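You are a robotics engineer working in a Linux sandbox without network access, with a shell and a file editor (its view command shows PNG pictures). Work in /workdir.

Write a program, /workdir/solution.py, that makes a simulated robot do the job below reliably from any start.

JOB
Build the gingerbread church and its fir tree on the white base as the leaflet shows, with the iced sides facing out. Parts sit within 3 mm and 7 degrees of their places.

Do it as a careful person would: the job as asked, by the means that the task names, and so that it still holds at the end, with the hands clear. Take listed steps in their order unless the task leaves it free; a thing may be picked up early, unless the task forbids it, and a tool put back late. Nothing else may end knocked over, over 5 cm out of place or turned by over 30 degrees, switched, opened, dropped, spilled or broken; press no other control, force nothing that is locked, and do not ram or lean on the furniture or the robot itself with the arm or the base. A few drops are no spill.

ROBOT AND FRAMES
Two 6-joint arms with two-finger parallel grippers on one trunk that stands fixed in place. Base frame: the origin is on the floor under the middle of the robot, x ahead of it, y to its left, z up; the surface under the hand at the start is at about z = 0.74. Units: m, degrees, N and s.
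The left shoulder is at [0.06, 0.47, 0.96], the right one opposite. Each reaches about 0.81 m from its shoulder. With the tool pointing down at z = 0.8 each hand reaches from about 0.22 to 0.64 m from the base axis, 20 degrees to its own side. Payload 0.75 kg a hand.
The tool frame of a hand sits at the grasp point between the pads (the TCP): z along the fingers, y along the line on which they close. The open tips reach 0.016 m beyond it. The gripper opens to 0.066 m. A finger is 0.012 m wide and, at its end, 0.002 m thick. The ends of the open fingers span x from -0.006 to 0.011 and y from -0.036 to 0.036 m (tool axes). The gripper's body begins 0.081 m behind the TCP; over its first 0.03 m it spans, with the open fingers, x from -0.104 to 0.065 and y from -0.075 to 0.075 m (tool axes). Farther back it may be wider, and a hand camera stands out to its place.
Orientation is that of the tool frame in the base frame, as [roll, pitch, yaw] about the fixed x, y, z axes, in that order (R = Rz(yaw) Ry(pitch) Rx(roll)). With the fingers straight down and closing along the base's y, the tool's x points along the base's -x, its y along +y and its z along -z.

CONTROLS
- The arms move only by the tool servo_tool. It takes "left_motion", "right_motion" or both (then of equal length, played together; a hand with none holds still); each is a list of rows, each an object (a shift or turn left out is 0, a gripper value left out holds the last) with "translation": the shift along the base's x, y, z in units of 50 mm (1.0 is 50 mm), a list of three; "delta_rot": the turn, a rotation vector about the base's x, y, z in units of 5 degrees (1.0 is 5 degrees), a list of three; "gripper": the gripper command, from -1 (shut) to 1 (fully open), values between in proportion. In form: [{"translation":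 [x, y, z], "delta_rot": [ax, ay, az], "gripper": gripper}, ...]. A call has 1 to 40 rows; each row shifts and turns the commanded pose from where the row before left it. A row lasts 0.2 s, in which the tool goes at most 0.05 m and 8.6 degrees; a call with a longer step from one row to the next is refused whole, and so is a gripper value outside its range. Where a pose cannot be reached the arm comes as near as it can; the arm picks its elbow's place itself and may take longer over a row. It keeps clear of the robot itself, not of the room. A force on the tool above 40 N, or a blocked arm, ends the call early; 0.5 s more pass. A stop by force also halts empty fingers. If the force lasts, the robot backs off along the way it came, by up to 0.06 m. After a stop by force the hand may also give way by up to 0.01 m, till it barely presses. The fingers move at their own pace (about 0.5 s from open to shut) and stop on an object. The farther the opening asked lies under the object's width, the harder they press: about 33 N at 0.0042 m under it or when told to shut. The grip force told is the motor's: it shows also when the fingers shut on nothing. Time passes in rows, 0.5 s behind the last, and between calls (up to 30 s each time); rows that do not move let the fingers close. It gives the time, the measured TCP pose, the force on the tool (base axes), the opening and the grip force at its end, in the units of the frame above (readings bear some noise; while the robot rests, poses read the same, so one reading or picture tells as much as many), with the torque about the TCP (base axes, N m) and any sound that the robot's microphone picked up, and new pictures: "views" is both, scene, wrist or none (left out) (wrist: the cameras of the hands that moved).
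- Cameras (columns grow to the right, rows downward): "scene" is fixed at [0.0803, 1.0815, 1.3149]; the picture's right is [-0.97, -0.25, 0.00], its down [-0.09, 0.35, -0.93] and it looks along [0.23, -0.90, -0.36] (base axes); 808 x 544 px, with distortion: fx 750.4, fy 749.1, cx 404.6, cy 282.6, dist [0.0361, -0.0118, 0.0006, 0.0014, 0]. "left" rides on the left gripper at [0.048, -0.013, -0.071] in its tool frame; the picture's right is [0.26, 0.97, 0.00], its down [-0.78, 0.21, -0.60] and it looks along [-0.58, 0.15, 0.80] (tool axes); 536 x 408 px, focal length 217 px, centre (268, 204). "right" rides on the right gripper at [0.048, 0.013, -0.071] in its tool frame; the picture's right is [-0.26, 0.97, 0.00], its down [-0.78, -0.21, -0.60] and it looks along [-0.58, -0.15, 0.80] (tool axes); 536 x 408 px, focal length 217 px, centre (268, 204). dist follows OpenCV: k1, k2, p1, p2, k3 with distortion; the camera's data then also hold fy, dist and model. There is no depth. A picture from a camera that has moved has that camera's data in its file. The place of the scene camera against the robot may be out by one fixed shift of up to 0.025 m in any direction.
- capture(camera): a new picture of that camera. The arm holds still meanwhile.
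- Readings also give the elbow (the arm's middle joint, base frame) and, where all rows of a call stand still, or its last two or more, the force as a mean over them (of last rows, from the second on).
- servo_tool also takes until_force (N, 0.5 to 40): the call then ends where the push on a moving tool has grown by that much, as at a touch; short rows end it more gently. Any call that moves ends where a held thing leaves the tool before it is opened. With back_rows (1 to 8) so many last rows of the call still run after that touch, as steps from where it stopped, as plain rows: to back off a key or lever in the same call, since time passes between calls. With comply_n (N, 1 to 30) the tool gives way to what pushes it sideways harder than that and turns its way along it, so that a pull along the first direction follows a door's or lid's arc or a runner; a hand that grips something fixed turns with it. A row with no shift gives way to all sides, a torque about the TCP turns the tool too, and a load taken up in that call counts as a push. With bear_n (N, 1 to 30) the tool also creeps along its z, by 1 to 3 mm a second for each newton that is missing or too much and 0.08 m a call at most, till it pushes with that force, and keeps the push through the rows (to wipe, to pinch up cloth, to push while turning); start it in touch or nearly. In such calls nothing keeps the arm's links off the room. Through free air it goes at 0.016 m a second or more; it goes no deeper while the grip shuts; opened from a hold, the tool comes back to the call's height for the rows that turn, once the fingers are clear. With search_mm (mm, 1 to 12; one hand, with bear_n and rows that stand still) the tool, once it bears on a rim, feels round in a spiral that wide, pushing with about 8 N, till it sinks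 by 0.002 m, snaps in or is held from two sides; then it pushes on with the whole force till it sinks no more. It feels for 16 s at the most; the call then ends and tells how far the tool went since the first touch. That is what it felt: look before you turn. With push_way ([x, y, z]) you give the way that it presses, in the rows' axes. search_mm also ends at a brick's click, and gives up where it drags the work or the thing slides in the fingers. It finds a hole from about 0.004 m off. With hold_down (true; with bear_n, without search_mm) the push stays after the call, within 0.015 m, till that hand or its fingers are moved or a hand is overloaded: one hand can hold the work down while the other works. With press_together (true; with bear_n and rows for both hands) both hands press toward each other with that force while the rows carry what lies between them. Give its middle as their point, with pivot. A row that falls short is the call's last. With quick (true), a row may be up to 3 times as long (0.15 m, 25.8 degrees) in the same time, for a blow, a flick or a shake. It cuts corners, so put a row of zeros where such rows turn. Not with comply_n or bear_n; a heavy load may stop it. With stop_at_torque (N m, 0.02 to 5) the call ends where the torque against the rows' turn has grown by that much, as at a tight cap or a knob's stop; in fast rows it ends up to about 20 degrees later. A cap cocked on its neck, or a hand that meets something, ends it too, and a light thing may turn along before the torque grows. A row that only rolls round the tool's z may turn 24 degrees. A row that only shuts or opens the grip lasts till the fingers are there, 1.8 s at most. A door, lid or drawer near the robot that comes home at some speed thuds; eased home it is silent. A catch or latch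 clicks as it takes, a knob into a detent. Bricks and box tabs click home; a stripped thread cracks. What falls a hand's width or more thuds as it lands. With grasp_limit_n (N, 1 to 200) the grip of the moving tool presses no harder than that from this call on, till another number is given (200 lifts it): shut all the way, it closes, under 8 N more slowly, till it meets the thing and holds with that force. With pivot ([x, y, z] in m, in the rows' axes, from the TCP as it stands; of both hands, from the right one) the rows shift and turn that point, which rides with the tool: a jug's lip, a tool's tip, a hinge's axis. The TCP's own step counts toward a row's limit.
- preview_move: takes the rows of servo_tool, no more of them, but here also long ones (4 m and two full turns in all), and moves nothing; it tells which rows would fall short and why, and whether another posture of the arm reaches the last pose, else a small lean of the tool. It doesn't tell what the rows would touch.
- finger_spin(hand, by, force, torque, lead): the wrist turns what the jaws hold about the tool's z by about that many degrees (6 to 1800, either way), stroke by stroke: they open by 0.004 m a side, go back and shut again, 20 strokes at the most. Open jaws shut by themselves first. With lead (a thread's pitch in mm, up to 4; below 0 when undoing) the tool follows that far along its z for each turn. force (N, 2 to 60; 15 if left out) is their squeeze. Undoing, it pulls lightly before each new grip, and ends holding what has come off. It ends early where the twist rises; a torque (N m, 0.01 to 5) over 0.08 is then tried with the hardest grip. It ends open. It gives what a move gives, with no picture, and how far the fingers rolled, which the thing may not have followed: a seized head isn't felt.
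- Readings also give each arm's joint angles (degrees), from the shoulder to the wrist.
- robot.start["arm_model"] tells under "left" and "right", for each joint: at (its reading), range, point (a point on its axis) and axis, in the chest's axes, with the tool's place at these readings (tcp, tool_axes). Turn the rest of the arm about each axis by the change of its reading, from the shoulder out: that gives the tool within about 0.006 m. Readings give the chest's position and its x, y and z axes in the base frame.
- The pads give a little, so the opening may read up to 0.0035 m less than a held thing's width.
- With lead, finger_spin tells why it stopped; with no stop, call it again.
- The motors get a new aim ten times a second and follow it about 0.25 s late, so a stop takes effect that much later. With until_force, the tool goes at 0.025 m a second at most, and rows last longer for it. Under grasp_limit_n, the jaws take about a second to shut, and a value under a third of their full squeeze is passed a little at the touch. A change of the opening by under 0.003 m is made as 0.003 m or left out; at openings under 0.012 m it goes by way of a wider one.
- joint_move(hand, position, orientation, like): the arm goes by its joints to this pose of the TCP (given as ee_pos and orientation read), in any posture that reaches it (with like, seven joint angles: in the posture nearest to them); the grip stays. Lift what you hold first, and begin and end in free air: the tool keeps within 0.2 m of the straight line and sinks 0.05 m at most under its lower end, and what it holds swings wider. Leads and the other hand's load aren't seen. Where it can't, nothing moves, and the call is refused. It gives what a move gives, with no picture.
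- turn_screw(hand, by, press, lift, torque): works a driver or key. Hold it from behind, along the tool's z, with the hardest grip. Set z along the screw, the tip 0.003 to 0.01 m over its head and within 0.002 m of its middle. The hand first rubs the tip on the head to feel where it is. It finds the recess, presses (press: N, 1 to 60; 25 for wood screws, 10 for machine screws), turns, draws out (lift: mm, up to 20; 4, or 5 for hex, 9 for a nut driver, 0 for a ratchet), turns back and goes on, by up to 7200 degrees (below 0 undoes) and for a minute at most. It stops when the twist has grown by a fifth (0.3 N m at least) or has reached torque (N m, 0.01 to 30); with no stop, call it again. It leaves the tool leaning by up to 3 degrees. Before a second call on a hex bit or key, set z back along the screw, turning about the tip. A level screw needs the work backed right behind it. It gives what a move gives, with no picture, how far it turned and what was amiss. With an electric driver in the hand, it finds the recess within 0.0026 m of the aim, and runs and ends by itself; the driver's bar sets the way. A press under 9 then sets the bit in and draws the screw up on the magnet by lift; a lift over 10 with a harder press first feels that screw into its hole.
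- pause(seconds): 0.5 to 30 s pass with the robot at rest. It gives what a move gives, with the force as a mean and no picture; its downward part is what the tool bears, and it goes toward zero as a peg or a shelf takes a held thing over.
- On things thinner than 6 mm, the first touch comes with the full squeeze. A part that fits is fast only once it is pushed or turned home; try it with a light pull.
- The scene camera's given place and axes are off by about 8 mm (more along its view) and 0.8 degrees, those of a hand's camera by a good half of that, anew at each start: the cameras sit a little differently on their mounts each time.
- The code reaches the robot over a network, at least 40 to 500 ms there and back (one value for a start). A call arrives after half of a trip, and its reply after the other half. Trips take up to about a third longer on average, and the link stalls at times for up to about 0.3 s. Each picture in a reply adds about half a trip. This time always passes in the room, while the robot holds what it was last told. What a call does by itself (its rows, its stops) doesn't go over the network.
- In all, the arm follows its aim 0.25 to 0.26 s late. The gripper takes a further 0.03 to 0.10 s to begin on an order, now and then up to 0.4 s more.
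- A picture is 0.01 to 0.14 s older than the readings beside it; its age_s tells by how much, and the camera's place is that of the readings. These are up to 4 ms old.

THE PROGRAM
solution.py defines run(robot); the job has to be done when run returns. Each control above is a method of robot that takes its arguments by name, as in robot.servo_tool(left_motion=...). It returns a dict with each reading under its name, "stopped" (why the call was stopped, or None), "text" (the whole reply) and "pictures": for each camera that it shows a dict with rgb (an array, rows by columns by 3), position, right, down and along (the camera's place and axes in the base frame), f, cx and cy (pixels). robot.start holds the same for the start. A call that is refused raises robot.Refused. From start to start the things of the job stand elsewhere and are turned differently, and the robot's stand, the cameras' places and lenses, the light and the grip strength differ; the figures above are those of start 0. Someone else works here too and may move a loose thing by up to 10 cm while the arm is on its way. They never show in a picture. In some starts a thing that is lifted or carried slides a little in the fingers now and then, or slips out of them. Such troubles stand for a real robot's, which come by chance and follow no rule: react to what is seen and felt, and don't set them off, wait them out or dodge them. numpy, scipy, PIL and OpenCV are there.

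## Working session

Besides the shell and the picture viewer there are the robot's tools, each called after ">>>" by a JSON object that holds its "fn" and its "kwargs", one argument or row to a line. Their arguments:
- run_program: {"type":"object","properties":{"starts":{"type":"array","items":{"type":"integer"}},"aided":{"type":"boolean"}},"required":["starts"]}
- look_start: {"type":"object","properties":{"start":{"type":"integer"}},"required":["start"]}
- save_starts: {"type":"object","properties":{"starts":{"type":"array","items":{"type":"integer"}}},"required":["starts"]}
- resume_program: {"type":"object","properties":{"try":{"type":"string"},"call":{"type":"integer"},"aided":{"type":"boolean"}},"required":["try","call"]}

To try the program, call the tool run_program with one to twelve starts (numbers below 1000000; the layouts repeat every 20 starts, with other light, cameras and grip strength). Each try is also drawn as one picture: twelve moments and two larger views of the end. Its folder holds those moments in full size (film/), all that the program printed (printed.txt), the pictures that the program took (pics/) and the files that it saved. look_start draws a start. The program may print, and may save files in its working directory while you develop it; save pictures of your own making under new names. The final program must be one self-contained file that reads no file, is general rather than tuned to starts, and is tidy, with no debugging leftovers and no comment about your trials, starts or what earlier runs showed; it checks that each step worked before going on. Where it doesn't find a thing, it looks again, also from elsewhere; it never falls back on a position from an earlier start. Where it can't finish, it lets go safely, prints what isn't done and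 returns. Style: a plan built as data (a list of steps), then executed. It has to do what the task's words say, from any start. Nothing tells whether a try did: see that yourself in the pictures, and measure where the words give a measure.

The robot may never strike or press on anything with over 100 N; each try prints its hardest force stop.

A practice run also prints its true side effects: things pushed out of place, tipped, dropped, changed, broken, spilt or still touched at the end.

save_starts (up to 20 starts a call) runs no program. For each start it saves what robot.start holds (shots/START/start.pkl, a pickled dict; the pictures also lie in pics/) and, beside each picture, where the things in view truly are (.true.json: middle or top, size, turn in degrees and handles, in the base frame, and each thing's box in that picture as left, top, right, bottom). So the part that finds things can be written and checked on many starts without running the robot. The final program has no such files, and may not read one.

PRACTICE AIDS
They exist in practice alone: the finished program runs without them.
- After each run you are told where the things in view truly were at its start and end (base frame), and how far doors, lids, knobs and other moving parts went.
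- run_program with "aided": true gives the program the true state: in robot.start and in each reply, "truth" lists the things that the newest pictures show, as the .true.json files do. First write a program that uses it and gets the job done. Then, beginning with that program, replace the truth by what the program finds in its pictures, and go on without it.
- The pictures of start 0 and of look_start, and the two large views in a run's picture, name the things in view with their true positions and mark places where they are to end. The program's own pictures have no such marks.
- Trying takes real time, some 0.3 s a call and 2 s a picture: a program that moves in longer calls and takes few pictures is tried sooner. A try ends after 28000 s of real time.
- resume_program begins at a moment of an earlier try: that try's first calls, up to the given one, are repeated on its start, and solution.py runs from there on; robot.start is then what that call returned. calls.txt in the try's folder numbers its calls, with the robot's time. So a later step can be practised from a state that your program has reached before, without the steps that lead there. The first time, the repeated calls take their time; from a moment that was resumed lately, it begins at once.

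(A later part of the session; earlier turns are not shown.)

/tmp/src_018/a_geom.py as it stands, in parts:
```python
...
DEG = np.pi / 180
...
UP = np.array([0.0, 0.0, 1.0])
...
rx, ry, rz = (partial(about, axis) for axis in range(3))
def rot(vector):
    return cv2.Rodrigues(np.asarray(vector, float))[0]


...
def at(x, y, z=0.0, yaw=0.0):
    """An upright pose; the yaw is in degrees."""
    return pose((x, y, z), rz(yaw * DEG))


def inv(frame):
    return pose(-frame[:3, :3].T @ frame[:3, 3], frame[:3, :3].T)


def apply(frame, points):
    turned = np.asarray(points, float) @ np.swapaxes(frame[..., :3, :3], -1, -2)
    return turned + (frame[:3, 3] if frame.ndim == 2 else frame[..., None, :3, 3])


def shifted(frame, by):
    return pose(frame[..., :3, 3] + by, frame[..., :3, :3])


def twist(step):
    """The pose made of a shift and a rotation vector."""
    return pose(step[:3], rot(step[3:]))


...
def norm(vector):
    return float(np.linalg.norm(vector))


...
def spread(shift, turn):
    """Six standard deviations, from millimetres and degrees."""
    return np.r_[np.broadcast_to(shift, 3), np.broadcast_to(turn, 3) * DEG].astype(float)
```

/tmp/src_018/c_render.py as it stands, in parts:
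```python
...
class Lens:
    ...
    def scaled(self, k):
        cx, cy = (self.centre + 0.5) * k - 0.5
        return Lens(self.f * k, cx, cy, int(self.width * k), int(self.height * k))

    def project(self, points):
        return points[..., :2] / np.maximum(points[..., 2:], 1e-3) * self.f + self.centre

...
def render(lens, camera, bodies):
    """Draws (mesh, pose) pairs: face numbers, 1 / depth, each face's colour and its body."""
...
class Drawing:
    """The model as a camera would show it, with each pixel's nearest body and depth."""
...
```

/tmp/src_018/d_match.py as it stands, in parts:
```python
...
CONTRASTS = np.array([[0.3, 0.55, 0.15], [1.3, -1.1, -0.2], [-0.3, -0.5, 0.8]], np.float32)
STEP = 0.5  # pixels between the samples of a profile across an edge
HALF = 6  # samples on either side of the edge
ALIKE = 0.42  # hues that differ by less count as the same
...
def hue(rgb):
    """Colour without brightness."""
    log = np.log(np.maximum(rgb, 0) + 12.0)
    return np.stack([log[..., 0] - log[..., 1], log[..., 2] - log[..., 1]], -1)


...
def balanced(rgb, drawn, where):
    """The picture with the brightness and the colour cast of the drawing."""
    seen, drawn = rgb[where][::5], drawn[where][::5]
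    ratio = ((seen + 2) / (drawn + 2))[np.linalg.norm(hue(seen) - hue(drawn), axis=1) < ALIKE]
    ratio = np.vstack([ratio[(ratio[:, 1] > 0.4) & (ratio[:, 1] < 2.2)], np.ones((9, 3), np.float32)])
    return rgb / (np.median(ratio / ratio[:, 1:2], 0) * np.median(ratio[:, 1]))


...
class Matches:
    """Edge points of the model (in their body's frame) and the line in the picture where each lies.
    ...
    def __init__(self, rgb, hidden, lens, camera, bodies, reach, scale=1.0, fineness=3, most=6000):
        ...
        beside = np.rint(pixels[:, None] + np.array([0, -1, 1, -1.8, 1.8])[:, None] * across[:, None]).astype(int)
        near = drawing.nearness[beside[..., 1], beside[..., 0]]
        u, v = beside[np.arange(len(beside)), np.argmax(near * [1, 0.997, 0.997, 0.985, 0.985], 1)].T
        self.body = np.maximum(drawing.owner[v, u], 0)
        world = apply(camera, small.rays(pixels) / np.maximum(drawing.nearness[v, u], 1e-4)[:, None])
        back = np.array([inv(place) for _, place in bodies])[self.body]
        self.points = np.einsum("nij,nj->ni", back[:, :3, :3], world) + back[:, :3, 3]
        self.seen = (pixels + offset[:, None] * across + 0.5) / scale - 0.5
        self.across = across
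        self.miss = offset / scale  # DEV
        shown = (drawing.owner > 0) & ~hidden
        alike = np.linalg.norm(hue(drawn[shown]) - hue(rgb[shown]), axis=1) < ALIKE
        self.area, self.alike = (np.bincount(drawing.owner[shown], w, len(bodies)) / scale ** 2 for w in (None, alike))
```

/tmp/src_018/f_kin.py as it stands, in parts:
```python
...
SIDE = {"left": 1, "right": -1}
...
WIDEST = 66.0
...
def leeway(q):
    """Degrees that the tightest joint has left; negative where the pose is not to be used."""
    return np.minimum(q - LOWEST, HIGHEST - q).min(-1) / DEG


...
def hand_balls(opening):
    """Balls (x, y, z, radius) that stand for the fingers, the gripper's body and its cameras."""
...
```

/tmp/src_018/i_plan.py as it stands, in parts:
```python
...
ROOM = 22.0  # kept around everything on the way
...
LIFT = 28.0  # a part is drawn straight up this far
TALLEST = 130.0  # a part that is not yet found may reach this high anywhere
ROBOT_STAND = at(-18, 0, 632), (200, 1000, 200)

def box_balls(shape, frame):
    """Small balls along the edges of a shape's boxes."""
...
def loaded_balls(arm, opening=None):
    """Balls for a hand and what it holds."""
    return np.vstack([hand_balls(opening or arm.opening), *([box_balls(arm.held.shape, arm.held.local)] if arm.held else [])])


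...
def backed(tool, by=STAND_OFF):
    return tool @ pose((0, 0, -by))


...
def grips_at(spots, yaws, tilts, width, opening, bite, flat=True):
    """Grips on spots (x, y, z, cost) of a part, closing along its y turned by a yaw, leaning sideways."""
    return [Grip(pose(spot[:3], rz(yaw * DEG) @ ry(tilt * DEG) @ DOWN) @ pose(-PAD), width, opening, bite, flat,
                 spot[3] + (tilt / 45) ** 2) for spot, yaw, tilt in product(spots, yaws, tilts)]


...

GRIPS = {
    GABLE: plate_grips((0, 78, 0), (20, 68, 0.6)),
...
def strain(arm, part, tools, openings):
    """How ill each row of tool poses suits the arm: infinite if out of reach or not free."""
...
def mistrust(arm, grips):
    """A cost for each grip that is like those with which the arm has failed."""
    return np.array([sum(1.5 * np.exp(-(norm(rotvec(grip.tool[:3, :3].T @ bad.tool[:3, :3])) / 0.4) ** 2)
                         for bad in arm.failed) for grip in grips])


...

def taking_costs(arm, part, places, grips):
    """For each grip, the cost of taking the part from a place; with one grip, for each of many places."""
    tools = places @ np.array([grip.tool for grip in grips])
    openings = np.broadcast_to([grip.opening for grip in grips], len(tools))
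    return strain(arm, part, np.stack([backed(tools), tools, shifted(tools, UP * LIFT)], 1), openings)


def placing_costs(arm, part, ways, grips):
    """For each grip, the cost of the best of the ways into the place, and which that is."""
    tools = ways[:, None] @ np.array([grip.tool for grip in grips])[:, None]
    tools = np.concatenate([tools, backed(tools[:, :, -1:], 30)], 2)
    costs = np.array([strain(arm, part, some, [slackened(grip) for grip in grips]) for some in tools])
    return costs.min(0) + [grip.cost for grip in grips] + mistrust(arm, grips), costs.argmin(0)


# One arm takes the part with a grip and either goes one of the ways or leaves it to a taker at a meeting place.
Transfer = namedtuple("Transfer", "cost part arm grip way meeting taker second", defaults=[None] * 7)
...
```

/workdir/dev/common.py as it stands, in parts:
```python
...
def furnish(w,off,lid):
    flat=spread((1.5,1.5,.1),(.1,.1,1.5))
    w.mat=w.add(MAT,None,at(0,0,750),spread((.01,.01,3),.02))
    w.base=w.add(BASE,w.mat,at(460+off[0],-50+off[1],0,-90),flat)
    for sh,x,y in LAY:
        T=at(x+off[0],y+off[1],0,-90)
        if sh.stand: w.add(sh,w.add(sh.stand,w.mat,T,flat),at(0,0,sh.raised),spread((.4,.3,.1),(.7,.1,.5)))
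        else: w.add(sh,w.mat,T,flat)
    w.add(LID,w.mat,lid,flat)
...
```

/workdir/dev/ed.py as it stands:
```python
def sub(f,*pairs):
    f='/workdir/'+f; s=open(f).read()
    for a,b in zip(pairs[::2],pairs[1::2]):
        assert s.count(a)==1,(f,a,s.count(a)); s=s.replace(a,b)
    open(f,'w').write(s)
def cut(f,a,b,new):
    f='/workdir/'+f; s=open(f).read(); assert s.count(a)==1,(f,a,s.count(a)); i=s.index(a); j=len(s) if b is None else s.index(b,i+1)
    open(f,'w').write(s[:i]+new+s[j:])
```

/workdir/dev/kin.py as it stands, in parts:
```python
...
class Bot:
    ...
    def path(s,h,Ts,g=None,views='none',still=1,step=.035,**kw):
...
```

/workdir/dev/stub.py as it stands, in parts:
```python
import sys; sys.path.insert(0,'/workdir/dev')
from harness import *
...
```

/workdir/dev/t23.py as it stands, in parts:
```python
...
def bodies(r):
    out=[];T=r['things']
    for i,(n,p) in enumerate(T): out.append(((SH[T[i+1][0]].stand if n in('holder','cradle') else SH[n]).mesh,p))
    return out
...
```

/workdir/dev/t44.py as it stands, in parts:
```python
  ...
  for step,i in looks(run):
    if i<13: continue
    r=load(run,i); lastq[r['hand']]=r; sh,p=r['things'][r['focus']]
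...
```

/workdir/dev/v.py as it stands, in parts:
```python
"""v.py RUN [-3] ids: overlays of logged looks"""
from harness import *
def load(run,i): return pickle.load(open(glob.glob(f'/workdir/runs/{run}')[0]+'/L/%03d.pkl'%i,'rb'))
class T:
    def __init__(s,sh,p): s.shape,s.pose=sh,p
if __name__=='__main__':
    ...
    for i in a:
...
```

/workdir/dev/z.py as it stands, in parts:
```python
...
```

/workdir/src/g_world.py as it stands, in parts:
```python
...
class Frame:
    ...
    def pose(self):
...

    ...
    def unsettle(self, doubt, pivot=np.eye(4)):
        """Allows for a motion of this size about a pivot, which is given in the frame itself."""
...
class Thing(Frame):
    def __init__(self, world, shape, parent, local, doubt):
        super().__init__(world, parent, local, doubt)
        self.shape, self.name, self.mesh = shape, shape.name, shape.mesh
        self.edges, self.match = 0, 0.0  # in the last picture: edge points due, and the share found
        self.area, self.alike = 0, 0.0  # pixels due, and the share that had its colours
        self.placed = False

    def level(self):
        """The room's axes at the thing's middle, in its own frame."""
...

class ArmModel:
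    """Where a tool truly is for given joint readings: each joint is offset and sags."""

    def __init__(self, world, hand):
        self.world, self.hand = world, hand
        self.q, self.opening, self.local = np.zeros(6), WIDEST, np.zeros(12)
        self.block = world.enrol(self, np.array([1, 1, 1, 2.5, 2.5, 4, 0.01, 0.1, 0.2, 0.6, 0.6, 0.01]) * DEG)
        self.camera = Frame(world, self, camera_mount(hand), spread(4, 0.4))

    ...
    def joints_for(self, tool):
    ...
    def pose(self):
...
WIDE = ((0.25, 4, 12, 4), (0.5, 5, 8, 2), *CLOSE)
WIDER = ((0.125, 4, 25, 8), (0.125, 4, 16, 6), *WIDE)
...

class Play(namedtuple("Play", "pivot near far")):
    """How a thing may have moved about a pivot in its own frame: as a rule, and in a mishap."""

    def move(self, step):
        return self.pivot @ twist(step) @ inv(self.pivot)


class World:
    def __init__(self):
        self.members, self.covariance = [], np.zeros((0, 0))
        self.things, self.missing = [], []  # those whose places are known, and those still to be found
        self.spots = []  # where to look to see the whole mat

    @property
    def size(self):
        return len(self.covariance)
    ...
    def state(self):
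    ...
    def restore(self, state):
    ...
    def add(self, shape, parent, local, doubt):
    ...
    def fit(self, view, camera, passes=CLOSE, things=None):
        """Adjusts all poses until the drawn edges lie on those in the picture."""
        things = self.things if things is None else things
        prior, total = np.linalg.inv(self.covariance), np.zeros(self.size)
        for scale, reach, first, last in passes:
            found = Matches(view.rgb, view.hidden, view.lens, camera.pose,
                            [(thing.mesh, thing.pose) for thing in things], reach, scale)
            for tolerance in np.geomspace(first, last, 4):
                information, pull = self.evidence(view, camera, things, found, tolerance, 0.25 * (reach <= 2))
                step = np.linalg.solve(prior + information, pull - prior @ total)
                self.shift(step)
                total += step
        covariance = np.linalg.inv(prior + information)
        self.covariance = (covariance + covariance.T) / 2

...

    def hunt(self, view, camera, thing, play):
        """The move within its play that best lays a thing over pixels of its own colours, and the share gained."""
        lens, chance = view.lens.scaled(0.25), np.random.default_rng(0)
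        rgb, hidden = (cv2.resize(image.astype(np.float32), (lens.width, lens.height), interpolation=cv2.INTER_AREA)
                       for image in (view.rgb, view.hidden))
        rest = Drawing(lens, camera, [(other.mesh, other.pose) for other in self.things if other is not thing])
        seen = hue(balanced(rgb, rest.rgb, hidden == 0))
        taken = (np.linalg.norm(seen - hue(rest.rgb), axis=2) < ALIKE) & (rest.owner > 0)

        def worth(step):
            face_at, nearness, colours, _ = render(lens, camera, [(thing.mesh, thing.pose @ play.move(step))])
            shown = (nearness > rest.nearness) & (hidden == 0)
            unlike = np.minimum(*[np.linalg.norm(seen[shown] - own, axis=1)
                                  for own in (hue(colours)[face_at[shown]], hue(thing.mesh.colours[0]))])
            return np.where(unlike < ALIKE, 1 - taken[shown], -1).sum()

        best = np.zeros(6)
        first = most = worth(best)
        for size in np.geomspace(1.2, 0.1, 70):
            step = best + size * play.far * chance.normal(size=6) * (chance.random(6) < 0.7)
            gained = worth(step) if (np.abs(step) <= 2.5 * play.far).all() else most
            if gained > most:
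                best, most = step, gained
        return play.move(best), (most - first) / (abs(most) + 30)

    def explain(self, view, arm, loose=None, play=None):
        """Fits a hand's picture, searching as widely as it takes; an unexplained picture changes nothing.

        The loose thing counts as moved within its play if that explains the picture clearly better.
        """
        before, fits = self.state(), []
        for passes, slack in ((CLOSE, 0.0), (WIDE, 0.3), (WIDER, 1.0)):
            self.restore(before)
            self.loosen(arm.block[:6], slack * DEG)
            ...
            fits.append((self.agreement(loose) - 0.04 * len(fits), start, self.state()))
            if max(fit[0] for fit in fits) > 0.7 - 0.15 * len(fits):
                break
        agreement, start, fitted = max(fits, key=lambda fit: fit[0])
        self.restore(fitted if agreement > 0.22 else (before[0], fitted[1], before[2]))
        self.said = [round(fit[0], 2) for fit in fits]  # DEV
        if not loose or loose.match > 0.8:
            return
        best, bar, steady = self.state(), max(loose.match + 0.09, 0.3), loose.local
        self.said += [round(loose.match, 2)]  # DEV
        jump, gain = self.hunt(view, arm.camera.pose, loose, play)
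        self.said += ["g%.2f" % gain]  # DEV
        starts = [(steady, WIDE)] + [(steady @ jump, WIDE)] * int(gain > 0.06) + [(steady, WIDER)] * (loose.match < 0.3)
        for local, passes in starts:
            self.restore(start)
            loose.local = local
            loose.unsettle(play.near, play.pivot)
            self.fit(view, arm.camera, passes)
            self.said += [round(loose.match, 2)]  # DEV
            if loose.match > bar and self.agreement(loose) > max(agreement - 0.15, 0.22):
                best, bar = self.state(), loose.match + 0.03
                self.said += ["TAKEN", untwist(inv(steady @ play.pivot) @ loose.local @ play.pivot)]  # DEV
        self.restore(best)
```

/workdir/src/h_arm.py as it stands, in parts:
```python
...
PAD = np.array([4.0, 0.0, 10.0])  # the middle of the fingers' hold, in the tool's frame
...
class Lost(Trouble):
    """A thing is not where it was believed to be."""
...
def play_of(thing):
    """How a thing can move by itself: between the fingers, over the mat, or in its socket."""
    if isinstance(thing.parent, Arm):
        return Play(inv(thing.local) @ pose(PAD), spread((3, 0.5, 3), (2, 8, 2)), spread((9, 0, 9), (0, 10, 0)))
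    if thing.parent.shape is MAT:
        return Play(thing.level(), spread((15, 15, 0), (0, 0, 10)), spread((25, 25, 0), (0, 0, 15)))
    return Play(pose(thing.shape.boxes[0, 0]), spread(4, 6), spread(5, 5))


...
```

```bash
cd /workdir && cp src/g_world.py /tmp/g_region.py && cat > /tmp/e.py <<'EOF'
import sys; sys.path.insert(0,'/workdir/dev')
from ed import *
cut('src/g_world.py','    def hunt(self','    def explain','''    def hunt(self, view, camera, thing, play):
        """The move within its play that lays a thing's edges best on the picture's, and how much it gains."""
        found = Matches(view.rgb, view.hidden, view.lens, camera, [(t.mesh, t.pose) for t in self.things], 2, 0.5)
        own, chance = np.nonzero(found.body == self.things.index(thing))[0][:160], np.random.default_rng(0)
        if len(own) < 10:
            return np.eye(4), 0.0
        steps = chance.uniform(-1, 1, (3000, 6)) * play.far
        steps[:1200, 3:] = steps[0] = 0
        gains = []
        for size in (0.12, 0.06, 0.03, 0):
            moves = play.pivot @ pose(steps[:, :3], Rotation.from_rotvec(steps[:, 3:]).as_matrix()) @ inv(play.pivot)
            scores = found.likeness(own, inv(camera) @ thing.pose @ moves)
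            scores -= 0.02 * np.linalg.norm(steps / (play.far + 1e-9), axis=1)
            gains += [scores[0], scores.max()]
            steps = np.repeat(steps[np.argsort(-scores)[:30]], 16, 0)
            steps[1:] += size * play.far * chance.normal(size=steps[1:].shape)
        return moves[scores.argmax()], gains[-1] - gains[0]

''')
cut('src/g_world.py','class Play(','class World:','''# How a thing may have moved about a pivot in its own frame: as a rule, and at most.
Play = namedtuple("Play", "pivot near far")


''')
sub('src/d_match.py','''        self.across = across
''','''        self.across, self.sides = across, wanted[:, [HALF - 3, HALF + 3]]
        self.lens, self.picture = small, np.dstack([rgb, ~hidden]).astype(np.float32)
''')
open('/workdir/src/d_match.py','a').write('''
    def likeness(self, some, places):
        """For each pose of their body against the camera, how well some of the edges are found there (up to 1)."""
        pixels = self.lens.project(apply(places, self.points[some])).astype(np.float32)
        aside = np.float32(3 * STEP * self.across[some])
        seen = [cv2.remap(self.picture, pixels + k * aside, None, cv2.INTER_LINEAR) for k in (-1, 1)]
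        drawn = self.sides[some].swapaxes(0, 1)
        want, have = ((after - before)[..., :3] @ CONTRASTS.T for before, after in (drawn, seen))
        own, other = (want * want).sum(-1), (have * have).sum(-1)
        parallel = np.maximum((want * have).sum(-1), 0) ** 2 / (own * (other + 0.2 * own) + 1)
        alike = sum(np.linalg.norm(hue(a) - hue(b), axis=-1) < ALIKE for a, b in zip(seen, drawn)) / 2
        return np.where(np.minimum(*seen)[..., 3] > 0.9, parallel * alike, 0.2).mean(1)
''')
sub('src/h_arm.py','spread((9, 0, 9), (0, 10, 0))','spread((18, 0, 18), (0, 25, 0))','spread((25, 25, 0), (0, 0, 15))','spread((40, 40, 0), (0, 0, 30))','spread(5, 5))','spread(8, 8))')
EOF
python3 /tmp/e.py; cd dev; sed -i 's/if i<13: continue/if i<13 or (run=="018_start1" and 78<i<89): continue/' t44.py;  (python3 t44.py 018_start1 1 > /tmp/a.txt 2>&1 & python3 t44.py 018_start1 0 > /tmp/b.txt 2>&1; wait); grep -E '\*\*\*|^0|Err|err [12]' /tmp/a.txt; grep -E '\*\*\*|^0|g0.[1-9]|g0.0[7-9]' /tmp/b.txt
```

```text
15 own  gable wall [-11.   0.  10.] err 11.3 11.2 *** 2.3s 0.88 0.25 g0.18 0.45 TAKEN 0.38 0.42
22 own  gable wall [1. 0. 5.] err 1.3 0.6  1.0s 0.84 0.41 g0.02 0.82 TAKEN
28 own  long wall [-5.  0. 12.] err 4.1 0.5 *** 1.6s 0.70 0.01 g0.34 0.35 TAKEN 0.47 TAKEN 0.36
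29 own  long wall [-4.  0.  8.] err 9.5 0.5 *** 1.6s 0.91 0.31 g0.10 0.21 0.33
30 side long wall [-7.  0.  6.] err 1.6 1.1  2.0s 0.80 0.33 g0.07 0.60 TAKEN 0.63 TAKEN
31 own  long wall [-5.  0.  6.] err 7.6 0.3 *** 1.0s 0.86 0.37 g0.06 0.39
37 own  long wall [4. 0. 6.] err 2.7 0.4  1.8s 0.71 0.20 g0.27 0.70 TAKEN 0.72 0.63
40 own  long wall [1. 0. 8.] err 1.1 1.6  2.3s 0.80 0.00 g0.34 0.62 TAKEN 0.76 TAKEN 0.69
48 own  narrow tower wall [0. 0. 6.] err 6.1 0.4 *** 1.1s 0.77 0.52 g0.00 0.58
49 side narrow tower wall [ 4.  0. 12.] err 12.7 0.4 *** 1.2s 0.89 0.47 g0.02 0.53
54 own  narrow tower wall [ 4.  0. 14.] err 8.8 1.9 *** 1.4s 0.84 0.13 g0.24 0.47 TAKEN 0.50 TAKEN 0.47
56 side narrow tower wall [-1.  0.  6.] err 5.0 2.1 *** 1.3s 0.89 0.72 g0.02 0.82 TAKEN
61 own  wide tower wall [ 5.  0. 13.] err 13.6 2.6 *** 0.7s 0.91 0.44 g0.04 0.54 TAKEN
63 side wide tower wall [7. 0. 7.] err 10.0 1.5 *** 1.4s 0.75 0.66 g0.03 0.74
76 own  roof [-4.  0.  4.] err 2.0 0.7  2.6s 0.33 0.30 0.34 0.26 g0.13 0.72 TAKEN 0.72 0.72
94 own  roof [-7.  0.  9.] err 1.0 0.3  2.7s 0.86 0.00 g0.50 0.79 TAKEN 0.78 0.81
98 own  peppermint stick [10.  0. 11.] err 8.4 2.6 *** 1.6s 0.92 0.00 g0.26 0.20 0.55 TAKEN 0.20
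99 own  peppermint stick [-7.  0.  7.] err 9.7 0.2 *** 1.1s 0.84 0.39 g0.03 0.37
100 side peppermint stick [7. 0. 5.] err 2.8 1.8  2.5s 0.70 0.03 g0.15 0.69 TAKEN 0.74 TAKEN 0.69
101 own  peppermint stick [1. 0. 5.] err 2.9 0.6  2.3s 0.76 0.04 g0.10 0.44 TAKEN 0.63 TAKEN 0.44
102 own  peppermint stick [ 6.  0. 13.] err 16.2 5.2 *** 1.7s 0.79 0.06 g0.04 0.45 TAKEN 0.41
115 side tower lid [-2.  0.  8.] err 1.0 0.3  2.4s 0.79 0.01 g0.57 0.61 TAKEN 0.62 0.62
120 own  fir tree foot [3. 0. 6.] err 1.8 1.2  1.1s 0.73 0.31 g0.13 0.44 TAKEN 0.49 TAKEN
127 own  spire foot [-9.  0.  7.] err 1.3 1.2  1.5s 0.85 0.00 g0.24 0.00 0.43 TAKEN 0.00
136 own  fir tree top [6. 0. 6.] err 6.1 7.2 *** 1.5s 0.58 0.10 g0.15 0.50 TAKEN 0.38 0.48
142 own  spire top [7. 0. 3.] err 1.9 0.4  1.9s 0.83 0.00 g0.19 0.01 0.36 TAKEN 0.01
143 own  spire top [-3.  0.  5.] err 2.6 0.9  2.0s 0.75 0.24 g0.09 0.35 TAKEN 0.36 0.36
0.24561403508771928
0.0
```

```bash
cd /workdir/dev; python3 z.py 018_start1 49 narrow 018_start1 63 wide 018_start1 48 narrow
```

```text
(no output)
```

View /tmp/m.png

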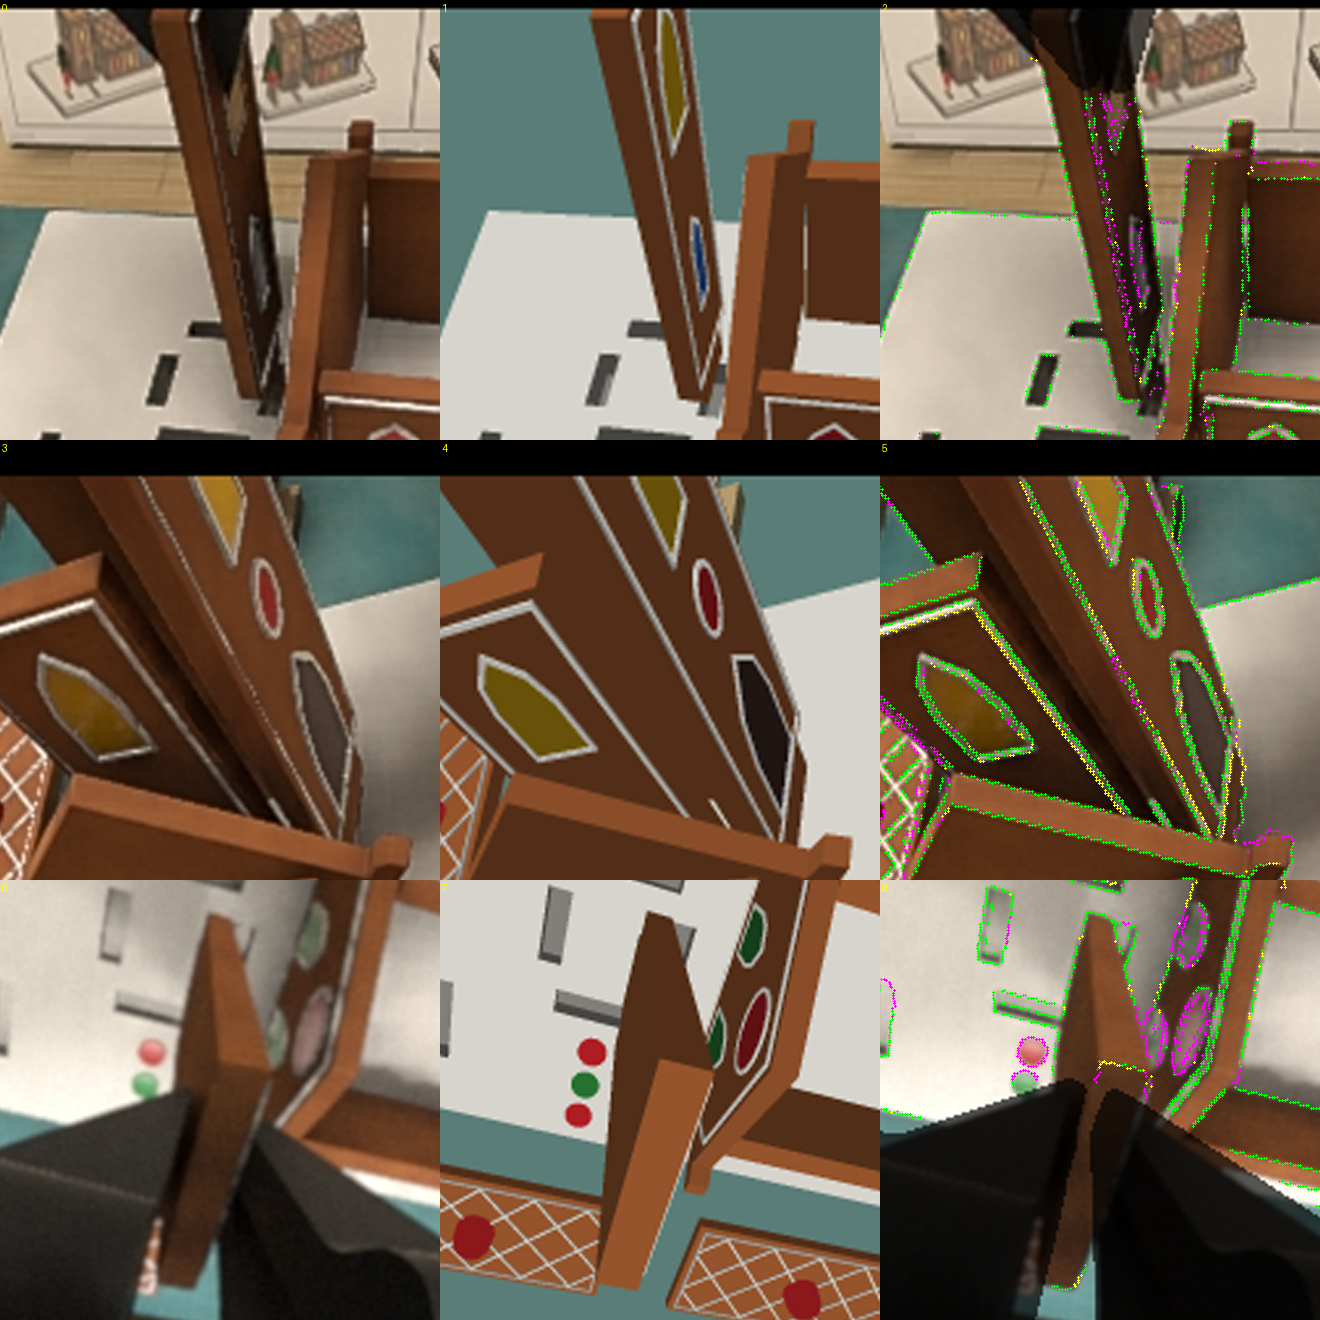

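```bash
cd /workdir && cat > /tmp/e.py <<'EOF'
import sys; sys.path.insert(0,'/workdir/dev')
from ed import *
cut('src/g_world.py','    def hunt(self','    def explain','')
cut('src/g_world.py','# How a thing may have moved about','class World:','''# How a thing may have moved about a pivot in its own frame: as a rule, and at most.
Play = namedtuple("Play", "pivot near far")


def hunt_by_edges(view, camera, thing, play):
    """Yields the move within its play that lays a thing's edges on the picture's, if it clearly gains."""
    things, chance = thing.world.things, np.random.default_rng(0)
    found = Matches(view.rgb, view.hidden, view.lens, camera, bodies(things), 2, 0.5)
    own = np.nonzero(found.body == things.index(thing))[0][:160]
    if len(own) < 10:
        return
    steps, unmoved = chance.uniform(-1, 1, (3000, 6)) * play.far, found.likeness(own, inv(camera) @ [thing.pose])[0]
    steps[:1200, 3:] = 0
    for size in (0.12, 0.06, 0.03, 0):
        moves = play.pivot @ twist(steps) @ inv(play.pivot)
        scores = found.likeness(own, inv(camera) @ thing.pose @ moves)
        scores -= 0.02 * np.linalg.norm(steps / (play.far + 1e-9), axis=1)
        steps = np.repeat(steps[np.argsort(-scores)[:30]], 16, 0)
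        steps[1:] += size * play.far * chance.normal(size=steps[1:].shape)
    if scores.max() > unmoved + 0.06:
        yield moves[scores.argmax()]


def hunt_by_colour(view, camera, thing, play):
    """Yields the move within its play that lays a thing over pixels of its own colours, if it clearly gains."""
    lens, chance = view.lens.scaled(0.25), np.random.default_rng(0)
    rgb, hidden = (cv2.resize(image.astype(np.float32), (lens.width, lens.height), interpolation=cv2.INTER_AREA)
                   for image in (view.rgb, view.hidden))
    rest = Drawing(lens, camera, bodies(other for other in thing.world.things if other is not thing))
    seen = hue(balanced(rgb, rest.rgb, hidden == 0))
    taken = (np.linalg.norm(seen - hue(rest.rgb), axis=2) < ALIKE) & (rest.owner > 0)

    def worth(step):
        place = thing.pose @ play.pivot @ twist(step) @ inv(play.pivot)
        face_at, nearness, colours, _ = render(lens, camera, [(thing.mesh, place)])
        shown = (nearness > rest.nearness) & (hidden == 0)
        unlike = np.minimum(*[np.linalg.norm(seen[shown] - own, axis=1)
                              for own in (hue(colours)[face_at[shown]], hue(thing.mesh.colours[0]))])
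        return np.where(unlike < ALIKE, 1 - taken[shown], -1).sum()

    best = np.zeros(6)
    unmoved = most = worth(best)
    for size in np.geomspace(0.6, 0.05, 70):
        step = np.clip(best + size * play.far * chance.normal(size=6) * (chance.random(6) < 0.7), -play.far, play.far)
        if (gained := worth(step)) > most:
            best, most = step, gained
    if most - unmoved > 0.07 * abs(most) + 2:
        yield play.pivot @ twist(best) @ inv(play.pivot)


''')
sub('src/g_world.py','''        jump, gain = self.hunt(view, arm.camera.pose, loose, play)
        self.said += ["g%.2f" % gain]  # DEV
        starts = [(steady, WIDE)] + [(steady @ jump, WIDE)] * int(gain > 0.06) + [(steady, WIDER)] * (loose.match < 0.3)
        for local, passes in starts:
            self.restore(start)
            loose.local = local
            loose.unsettle(play.near, play.pivot)
            self.fit(view, arm.camera, passes)
''','''        jumps = [jump for hunt in (hunt_by_edges, hunt_by_colour) for jump in hunt(view, arm.camera.pose, loose, play)]
        for jump in (np.eye(4), *jumps):
            self.restore(start)
            loose.local = loose.local @ jump
            loose.unsettle(play.near, play.pivot)
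            self.fit(view, arm.camera, WIDE)
''',
'''            found = Matches(view.rgb, view.hidden, view.lens, camera.pose,
                            [(thing.mesh, thing.pose) for thing in things], reach, scale)
''','''            found = Matches(view.rgb, view.hidden, view.lens, camera.pose, bodies(things), reach, scale)
''',
'''class ArmModel:''','''def bodies(things):
    return [(thing.mesh, thing.pose) for thing in things]


class ArmModel:''',
'''        best, bar, steady = self.state(), max(loose.match + 0.09, 0.3), loose.local
''','''        best, bar = self.state(), max(loose.match + 0.09, 0.27)
        steady = loose.local  # DEV
''',
'''        self.placed = False

''','''        self.placed, self.stand = False, None
        self.haunts = []  # once it has been lost: the poses at which it is likeliest to turn up

''')
sub('src/a_geom.py','''    return cv2.Rodrigues(np.asarray(vector, float))[0]''','''    return cv2.Rodrigues(np.asarray(vector, float))[0] if np.ndim(vector) == 1 else Rotation.from_rotvec(vector).as_matrix()''',
'''    return pose(step[:3], rot(step[3:]))''','''    return pose(step[..., :3], rot(step[..., 3:]))''')
sub('src/a_geom.py','''    return cv2.Rodrigues(np.asarray(vector, float))[0] if np.ndim(vector) == 1 else Rotation.from_rotvec(vector).as_matrix()''',
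'''    return cv2.Rodrigues(vector)[0] if vector.ndim == 1 else Rotation.from_rotvec(vector).as_matrix()''')

# ---- planning
sub('src/i_plan.py','''GRIPS = {''','''def edge_grips(x, z, across, width, bite=4.5):
    """Grips from edge to edge of a plate that lies on its face, closing at an angle to its height."""
    turns = [ry((across + half) * DEG) @ rx(side * DEG) for half, side in product((0, 180), (-90, 90))]
    level = grips_at([(0, 0, 3.5, 0), (0, 0, 5, 1.5)], [0], (-30, -15, 0, 15, 30), width, min(width + 16, WIDEST), bite)
    return [grip._replace(tool=pose((x, 0, z), turn) @ grip.tool, flat=False) for turn, grip in product(turns, level)]


FALLEN_GRIPS = {
    GABLE: edge_grips(0, 3.5, 90, 56, 6),
    LONG_WALL: edge_grips(-49, 41, 0, 58, 6) + edge_grips(49, 41, 0, 58, 6),
    NARROW_WALL: edge_grips(0, 30, 90, 42) + edge_grips(0, 60, 90, 42),
    WIDE_WALL: edge_grips(0, 30, 90, 54) + edge_grips(0, 60, 90, 54),
    TREE_FOOT: edge_grips(0, 3.5, 90, 30),
    SPIRE_FOOT: edge_grips(0, 9, 90, 50),
    TREE_TOP: edge_grips(0, 22, 90, 47, 2.5),
    SPIRE_TOP: edge_grips(0, 2, 90, 50),
}
GRIPS = {''')
cut('src/i_plan.py','def taking_costs','def placing_costs','''def taking_costs(arm, part, places, grips):
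    """The costs of taking the part, in a row for each place and a column for each grip."""
    tools = (np.array(places)[:, None] @ np.array([grip.tool for grip in grips])).reshape(-1, 4, 4)
    tools = np.stack([backed(tools), tools, shifted(tools, UP * LIFT)], 1)
    return strain(arm, part, tools, [grip.opening for grip in grips] * len(places)).reshape(len(places), len(grips))


''')
cut('src/i_plan.py','# One arm takes the part',None,'''def lies(shape):
    """The poses in which a shape rests on a level surface without a stand."""
    if not shape.stand:
        return [np.eye(4)]
    turns = (0,) if shape is STICK else (-90, 90) if shape.sided else (-90,)
    return [pose(UP * shape.size[1] / 2, rx(turn * DEG)) @ pose(-shape.middle) for turn in turns]


def free_places(part, lie=np.eye(4), most=300):
    """Poses on the mat, among the other things, at which the part would touch nothing."""
    mat, *others = part.world.things
    taken = np.vstack([box_balls(thing.shape, thing.pose)[:, :2] for thing in others if thing is not part])
    tries = np.random.default_rng(0).uniform([*taken.min(0), 0], [*taken.max(0), 360], (6000, 3))
    places = mat.pose @ [at(x, y, 0, yaw) for x, y, yaw in tries[Delaunay(taken).find_simplex(tries[:, :2]) >= 0]] @ lie
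    outlines = apply(places, box_balls(part.shape, np.eye(4))[:, :3])[..., :2]
    room = np.minimum(KDTree(taken).query(outlines)[0], outlines[..., 0] - ROBOT_FRONT).min(1)
    return places[room > ROOM][:most]


def resting_places(part):
    return [part.stand.pose @ at(0, 0, part.shape.raised)] if part.stand else free_places(part)


# An arm with the grips that it could use and what each would cost.
Choice = namedtuple("Choice", "arm grips costs")
# One arm takes the part and either goes one of the ways with it or leaves it to a taker, in the air or at rest.
Transfer = namedtuple("Transfer", "cost part arm grip way meeting taker second in_air", defaults=[None] * 8)
RELAY_COST, DETOUR_COST = 2.5, 16.0


def hands_apart(first, second):
    balls = [hand_balls(grip.opening) for grip in (first, second)]
    middles = [apply(grip.tool, own[:, :3]) for grip, own in zip((first, second), balls)]
    return (cdist(*middles) - 1.15 * (balls[0][:, 3:] + balls[1][:, 3])).min() > 5


def meeting_in_air(part, arm, first, taker, second):
    """The cost and the pose at which one hand best passes the part to the other."""
    a, b = first.tool[:3, 2], second.tool[:3, 2]
    side, up = (b - a) * SIDE[arm.hand] / norm(b - a), -(a + b) / norm(a + b)
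    yaw, roll, pitch = np.array(list(product(range(-40, 41, 20), range(-30, 31, 15), range(-60, 1, 20)))).T * DEG
    turns = rz(yaw) @ ry(pitch) @ rx(roll) @ np.array([np.cross(side, up), side, up])
    height = arm.world.things[0].pose[2, 3] + 235 + 0.5 * max(0, part.shape.size[2] - 80)
    places = np.vstack([pose((x, y, height), turns) for x, y in product((220, 300), (-70, 0, 70))])
    places = places @ pose(-apply(second.tool, PAD))
    holds = (arm, first), (taker, second)
    q = [hand.joints_for(np.stack([places @ grip.tool, backed(places @ grip.tool)], 1)) for hand, grip in holds]
    costs = sum(3 * np.exp(-leeway(own).min(1) / 12) for own in q) + 0.3 * (1 - places[:, 2, 2])
    some = np.argsort(costs)[:8]
    costs = costs[some] + sum(taking_costs(hand, part, places[some], [grip])[:, 0] for hand, grip in holds)
    return costs.min(), places[some[costs.argmin()]]


def relay_in_air(part, giver, taker):
    """The best way to pass a part from hand to hand."""
    best, costs, tried = Transfer(np.inf), RELAY_COST + giver.costs[:, None] + taker.costs, 0
    for i, j in zip(*np.unravel_index(np.argsort(costs, None), costs.shape)):
        first, second = giver.grips[i], taker.grips[j]
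        if costs[i, j] >= best.cost or tried > 12:
            break
        spaced = norm(apply(first.tool, PAD) - apply(second.tool, PAD)) > 14
        if spaced and first.tool[:3, 2] @ second.tool[:3, 2] < 0.6 and hands_apart(first, second):
            tried += 1
            cost, meeting = meeting_in_air(part, giver.arm, first, taker.arm, second)
            if costs[i, j] + cost < best.cost:
                best = Transfer(costs[i, j] + cost, part, giver.arm, first, None, meeting, taker.arm, second, True)
    return best


def relay_at_rest(part, giver, taker):
    """The best way to put a part down and take it anew."""
    places, costs, grips = resting_places(part), RELAY_COST, []
    for choice in (giver, taker):
        some = np.argsort(choice.costs)[:3000 // len(places)]
        table = choice.costs[some] + taking_costs(choice.arm, part, places, [choice.grips[k] for k in some])
        costs = costs + table.min(1)
        grips.append([choice.grips[k] for k in some[table.argmin(1)]])
    k = costs.argmin()
    return Transfer(costs[k], part, giver.arm, grips[0][k], None, places[k], taker.arm, grips[1][k], False)


def present_grip(arm):
    return arm.grip._replace(tool=inv(arm.held.local))


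def best_transfer(arms, parts, ways):
    """The cheapest way to bring one of the parts to its place, directly or by a change of grip."""
    options, givers = [Transfer(np.inf)], []
    holding = [(arm.held, arm) for arm in arms if arm.held]
    for part, arm in holding or product(parts, arms):
        if holding:
            grips, taking = [present_grip(arm)], np.zeros(1)
        else:
            fallen = part.shape in FALLEN_GRIPS and abs(part.pose[2, 1]) > 0.6
            grips = GRIPS[part.shape] + (FALLEN_GRIPS[part.shape] if fallen else [])
            taking = taking_costs(arm, part, [part.pose], grips)[0] + mistrust(arm, grips)
        placing, way = placing_costs(arm, part, ways, grips)
        k = np.argmin(taking + placing)
        options.append(Transfer(taking[k] + placing[k], part, arm, grips[k], way[k]))
        givers.append((part, Choice(arm, grips, taking + [0.4 * min(grip.cost, 4) for grip in grips])))
    grips = GRIPS[parts[0].shape]
    takers = [Choice(arm, grips, placing_costs(arm, parts[0], ways, grips)[0]) for arm in arms]
    if min(taker.costs.min() for taker in takers) < np.inf:
        takers += [Choice(arm, grips, DETOUR_COST + np.array([abs(grip.cost - 3) for grip in grips])) for arm in arms]
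    for taker, (part, giver) in product(takers, sorted(givers, key=lambda entry: entry[1].costs.min())):
        by_hand = taker.arm is not giver.arm and part.shape in FALLEN_GRIPS
        for relay in [relay_in_air] * by_hand + [relay_at_rest]:
            if RELAY_COST + giver.costs.min() + taker.costs.min() + 0.5 < min(option.cost for option in options):
                options.append(relay(part, giver, taker))
    best = min(options, key=lambda option: option.cost)
    if best.cost == np.inf:
        raise Lost(parts[0], "cannot be brought to its place by either arm")
    return best
''')
sub('src/i_plan.py','ROBOT_STAND = at(-18, 0, 632), (200, 1000, 200)','''ROBOT_FRONT = 182.0
ROBOT_STAND = at(ROBOT_FRONT - 200, 0, 632), (200, 1000, 200)''',
'''    return np.vstack([hand_balls(opening or arm.opening), *([box_balls(arm.held.shape, arm.held.local)] if arm.held else [])])''',
'''    load = [box_balls(arm.held.shape, arm.held.local)] if arm.held else []
    return np.vstack([hand_balls(opening or arm.opening), *load])''')
sub('dev/common.py','''        if sh.stand: w.add(sh,w.add(sh.stand,w.mat,T,flat),at(0,0,sh.raised),spread((.4,.3,.1),(.7,.1,.5)))''','''        if sh.stand: t=w.add(sh,w.add(sh.stand,w.mat,T,flat),at(0,0,sh.raised),spread((.4,.3,.1),(.7,.1,.5))); t.stand=t.parent''')
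EOF
python3 /tmp/e.py; cd dev; (timeout 570 python3 t22.py 0 1 2 3 4 5 6 7 8 9 > /tmp/a.txt 2>&1 & timeout 570 python3 t22.py 12 13 10 11 14 15 16 17 18 19 > /tmp/b.txt 2>&1; wait); cat /tmp/a.txt /tmp/b.txt
```

```text
== 0 [0. 0.]
   3.1 spire foot left [-10.   0.  44.] t30 0.3s
0.4 0.2 0.5 0.2 1.7 0.8 2.8 1.6 2.5 0.7 1.6 2.9 1.5 3.1 1.0 1.6
== 1 [-50. 100.]
   5.4 roof right [ 0.  0. 18.] t0 -> right [ 0.  0. 18.] t40 at [ 265. -101.  750.] 19.5s
   5.9 tower lid right [ 0.  0. 12.] t0 -> left [ 0.  0. 12.] t0 at [246. -10. 750.] 3.0s
1.4 0.3 1.1 0.4 0.5 0.1 0.8 0.7 5.4 0.4 1.7 5.9 1.7 0.8 1.4 0.6
== 2 [  0. 100.]
   5.1 roof right [ 0.  0. 18.] t0 -> right [ 0.  0. 18.] t50 at [281. -77. 750.] 6.8s
   7.9 tower lid right [ 0.  0. 12.] t10 -> left [ 0.  0. 12.] t10 at [299.  14. 750.] 2.8s
2.5 0.8 2.0 0.6 0.7 0.2 1.4 0.8 5.1 0.5 1.8 7.9 1.5 0.8 1.0 0.9
== 3 [  0. -50.]
   3.7 narrow tower wall left [-10.   0. 116.] t50 0.3s
   3.9 narrow tower wall left [-8.  0. 88.] t50 -> right [  0.   0. 108.] t20 at [220.   0. 900.] 0.4s
   5.5 wide tower wall left [14.  0. 88.] t40 -> right [  7.   0. 118.] t30 at [202. -21. 894.] 0.7s
   5.4 spire foot left [10.  0. 44.] t20 -> right [ 0.  0. 23.] t50 at [220.  -0. 962.] 0.6s
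0.2 0.1 0.3 0.1 3.7 3.9 5.5 2.3 1.7 0.5 1.8 2.0 1.7 5.4 1.2 2.1
== 4 [  0. 100.]
   5.1 roof right [ 0.  0. 18.] t0 -> right [ 0.  0. 18.] t50 at [281. -75. 750.] 6.8s
   6.2 tower lid right [ 0.  0. 12.] t0 -> left [ 0.  0. 12.] t10 at [292.  -7. 750.] 2.8s
2.5 0.8 2.0 0.6 0.7 0.2 1.4 0.8 5.1 0.5 1.8 6.2 1.5 0.8 1.0 0.9
== 5 [50. 50.]
   3.8 wide tower wall left [ -7.   0. 118.] t40 0.4s
   3.7 roof right [ 0.  0. 18.] t50 0.5s
   6.8 tower lid right [ 0.  0. 12.] t0 -> left [ 0.  0. 12.] t30 at [342. -57. 750.] 2.4s
1.8 1.7 2.8 0.6 1.5 1.5 3.8 1.8 3.7 0.4 2.0 6.8 1.3 2.3 1.0 1.8
== 6 [  0. 100.]
   5.1 roof right [ 0.  0. 18.] t0 -> right [ 0.  0. 18.] t50 at [281. -75. 750.] 6.6s
   6.2 tower lid right [ 0.  0. 12.] t0 -> left [ 0.  0. 12.] t10 at [292.  -7. 750.] 2.9s
2.5 0.8 2.0 0.6 0.7 0.2 1.4 0.8 5.1 0.5 2.4 6.2 1.5 0.8 1.0 0.9
== 7 [  0. 100.]
   5.1 roof right [ 0.  0. 18.] t0 -> right [ 0.  0. 18.] t50 at [280. -83. 750.] 6.0s
   6.0 tower lid right [ 0.  0. 12.] t0 -> left [ 0.  0. 12.] t10 at [294.  -5. 750.] 2.4s
2.5 0.8 2.0 0.6 0.7 0.2 1.4 0.8 5.1 0.5 1.8 6.0 1.5 0.8 1.0 0.9
== 8 [0. 0.]
   3.1 spire foot left [-10.   0.  44.] t30 0.3s
0.4 0.2 0.5 0.2 1.7 0.8 2.8 1.6 2.5 0.7 1.6 2.4 1.5 3.1 1.0 1.6
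== 9 [0. 0.]
   3.1 spire foot left [-10.   0.  44.] t30 0.3s
0.4 0.2 0.5 0.2 1.7 0.8 2.8 1.6 2.5 0.7 1.6 2.4 1.5 3.1 1.0 1.6
== 12 [  0. 150.]
   4.8 gable wall right [-20.   0.  68.] t20 -> left [ 0.  0. 78.] t50 at [195.  30. 929.] 0.7s
   4.8 gable wall right [20.  0. 68.] t50 -> left [ 0.  0. 78.] t30 at [297. -41. 931.] 0.3s
   6.9 long wall right [44.  0. 55.] t70 -> left [10.  0. 55.] t10 at [202.  49. 936.] 1.4s
   4.9 roof left [ 0.  0. 18.] t10 -> left [ 0.  0. 18.] t50 at [281. 126. 750.] 9.8s
   6.2 tower lid right [ 0.  0. 12.] t10 -> left [ 0.  0. 12.] t0 at [302.   4. 750.] 2.6s
4.8 4.8 6.9 1.5 0.5 0.1 0.8 0.7 4.9 0.5 2.3 6.2 1.6 0.8 1.1 0.7
== 13 [ 50. -50.]
   7.5 narrow tower wall left [ 10.   0. 116.] t0 -> right [-10.   0. 116.] t80 at [163. -68. 934.] 0.7s
   4.6 narrow tower wall left [-8.  0. 88.] t50 -> right [  0.   0. 108.] t30 at [214.  -7. 901.] 0.4s
   7.5 wide tower wall left [14.  0. 88.] t40 -> right [  7.   0. 118.] t40 at [196. -29. 896.] 0.4s
   3.7 wide tower wall left [  7.   0. 118.] t40 0.3s
   6.0 spire foot left [10.  0. 44.] t10 -> right [ 0.  0. 23.] t60 at [223.  -3. 962.] 0.4s
   3.3 spire top left [ 0.  0. 64.] t60 0.1s
0.5 0.3 0.6 0.2 7.5 4.6 7.5 3.7 1.8 0.4 1.6 2.4 1.9 6.0 1.5 3.3
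== 10 [0. 0.]
   3.4 tower lid right [ 0.  0. 12.] t20 0.1s
   3.1 spire foot left [-10.   0.  44.] t30 0.3s
0.4 0.2 0.5 0.2 1.7 0.8 2.8 1.6 2.5 0.7 1.6 3.4 1.5 3.1 1.0 1.6
== 11 [  0. 100.]
   5.1 roof right [ 0.  0. 18.] t0 -> right [ 0.  0. 18.] t50 at [281. -75. 750.] 6.6s
   6.1 tower lid right [ 0.  0. 12.] t0 -> left [ 0.  0. 12.] t10 at [294.  -5. 750.] 2.9s
2.5 0.8 2.0 0.6 0.7 0.2 1.4 0.8 5.1 0.5 1.8 6.1 1.5 0.8 1.0 0.9
== 14 [-50.   0.]
0.2 0.1 0.3 0.2 1.1 0.3 1.9 0.9 1.2 0.6 2.0 2.0 1.4 1.5 1.0 1.2
== 15 [0. 0.]
   3.1 spire foot left [-10.   0.  44.] t30 0.3s
0.4 0.2 0.5 0.2 1.7 0.8 2.8 1.6 2.5 0.7 1.6 2.4 1.5 3.1 1.0 1.6
== 16 [-50.  50.]
0.5 0.1 0.5 0.2 0.7 0.2 1.2 0.8 2.0 0.6 1.7 2.9 1.5 0.9 1.1 0.8
== 17 [  0. 100.]
   5.1 roof right [ 0.  0. 18.] t0 -> right [ 0.  0. 18.] t50 at [281. -75. 750.] 6.4s
   7.0 tower lid right [ 0.  0. 12.] t10 -> left [ 0.  0. 12.] t10 at [292.  -7. 750.] 2.6s
2.5 0.8 2.0 0.6 0.7 0.2 1.4 0.8 5.1 0.5 1.9 7.0 1.5 0.8 1.0 0.9
== 18 [-50.  50.]
   3.3 tower lid right [ 0.  0. 12.] t40 0.1s
0.5 0.1 0.5 0.2 0.7 0.2 1.2 0.8 2.0 0.6 2.2 3.3 1.5 0.9 1.1 0.8
== 19 [50. 50.]
   3.8 wide tower wall left [ -7.   0. 118.] t40 0.4s
   3.7 roof right [ 0.  0. 18.] t50 0.4s
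   6.8 tower lid right [ 0.  0. 12.] t0 -> left [ 0.  0. 12.] t30 at [342. -57. 750.] 2.0s
1.8 1.7 2.8 0.6 1.5 1.5 3.8 1.8 3.7 0.4 1.9 6.8 1.3 2.3 1.0 1.8
```

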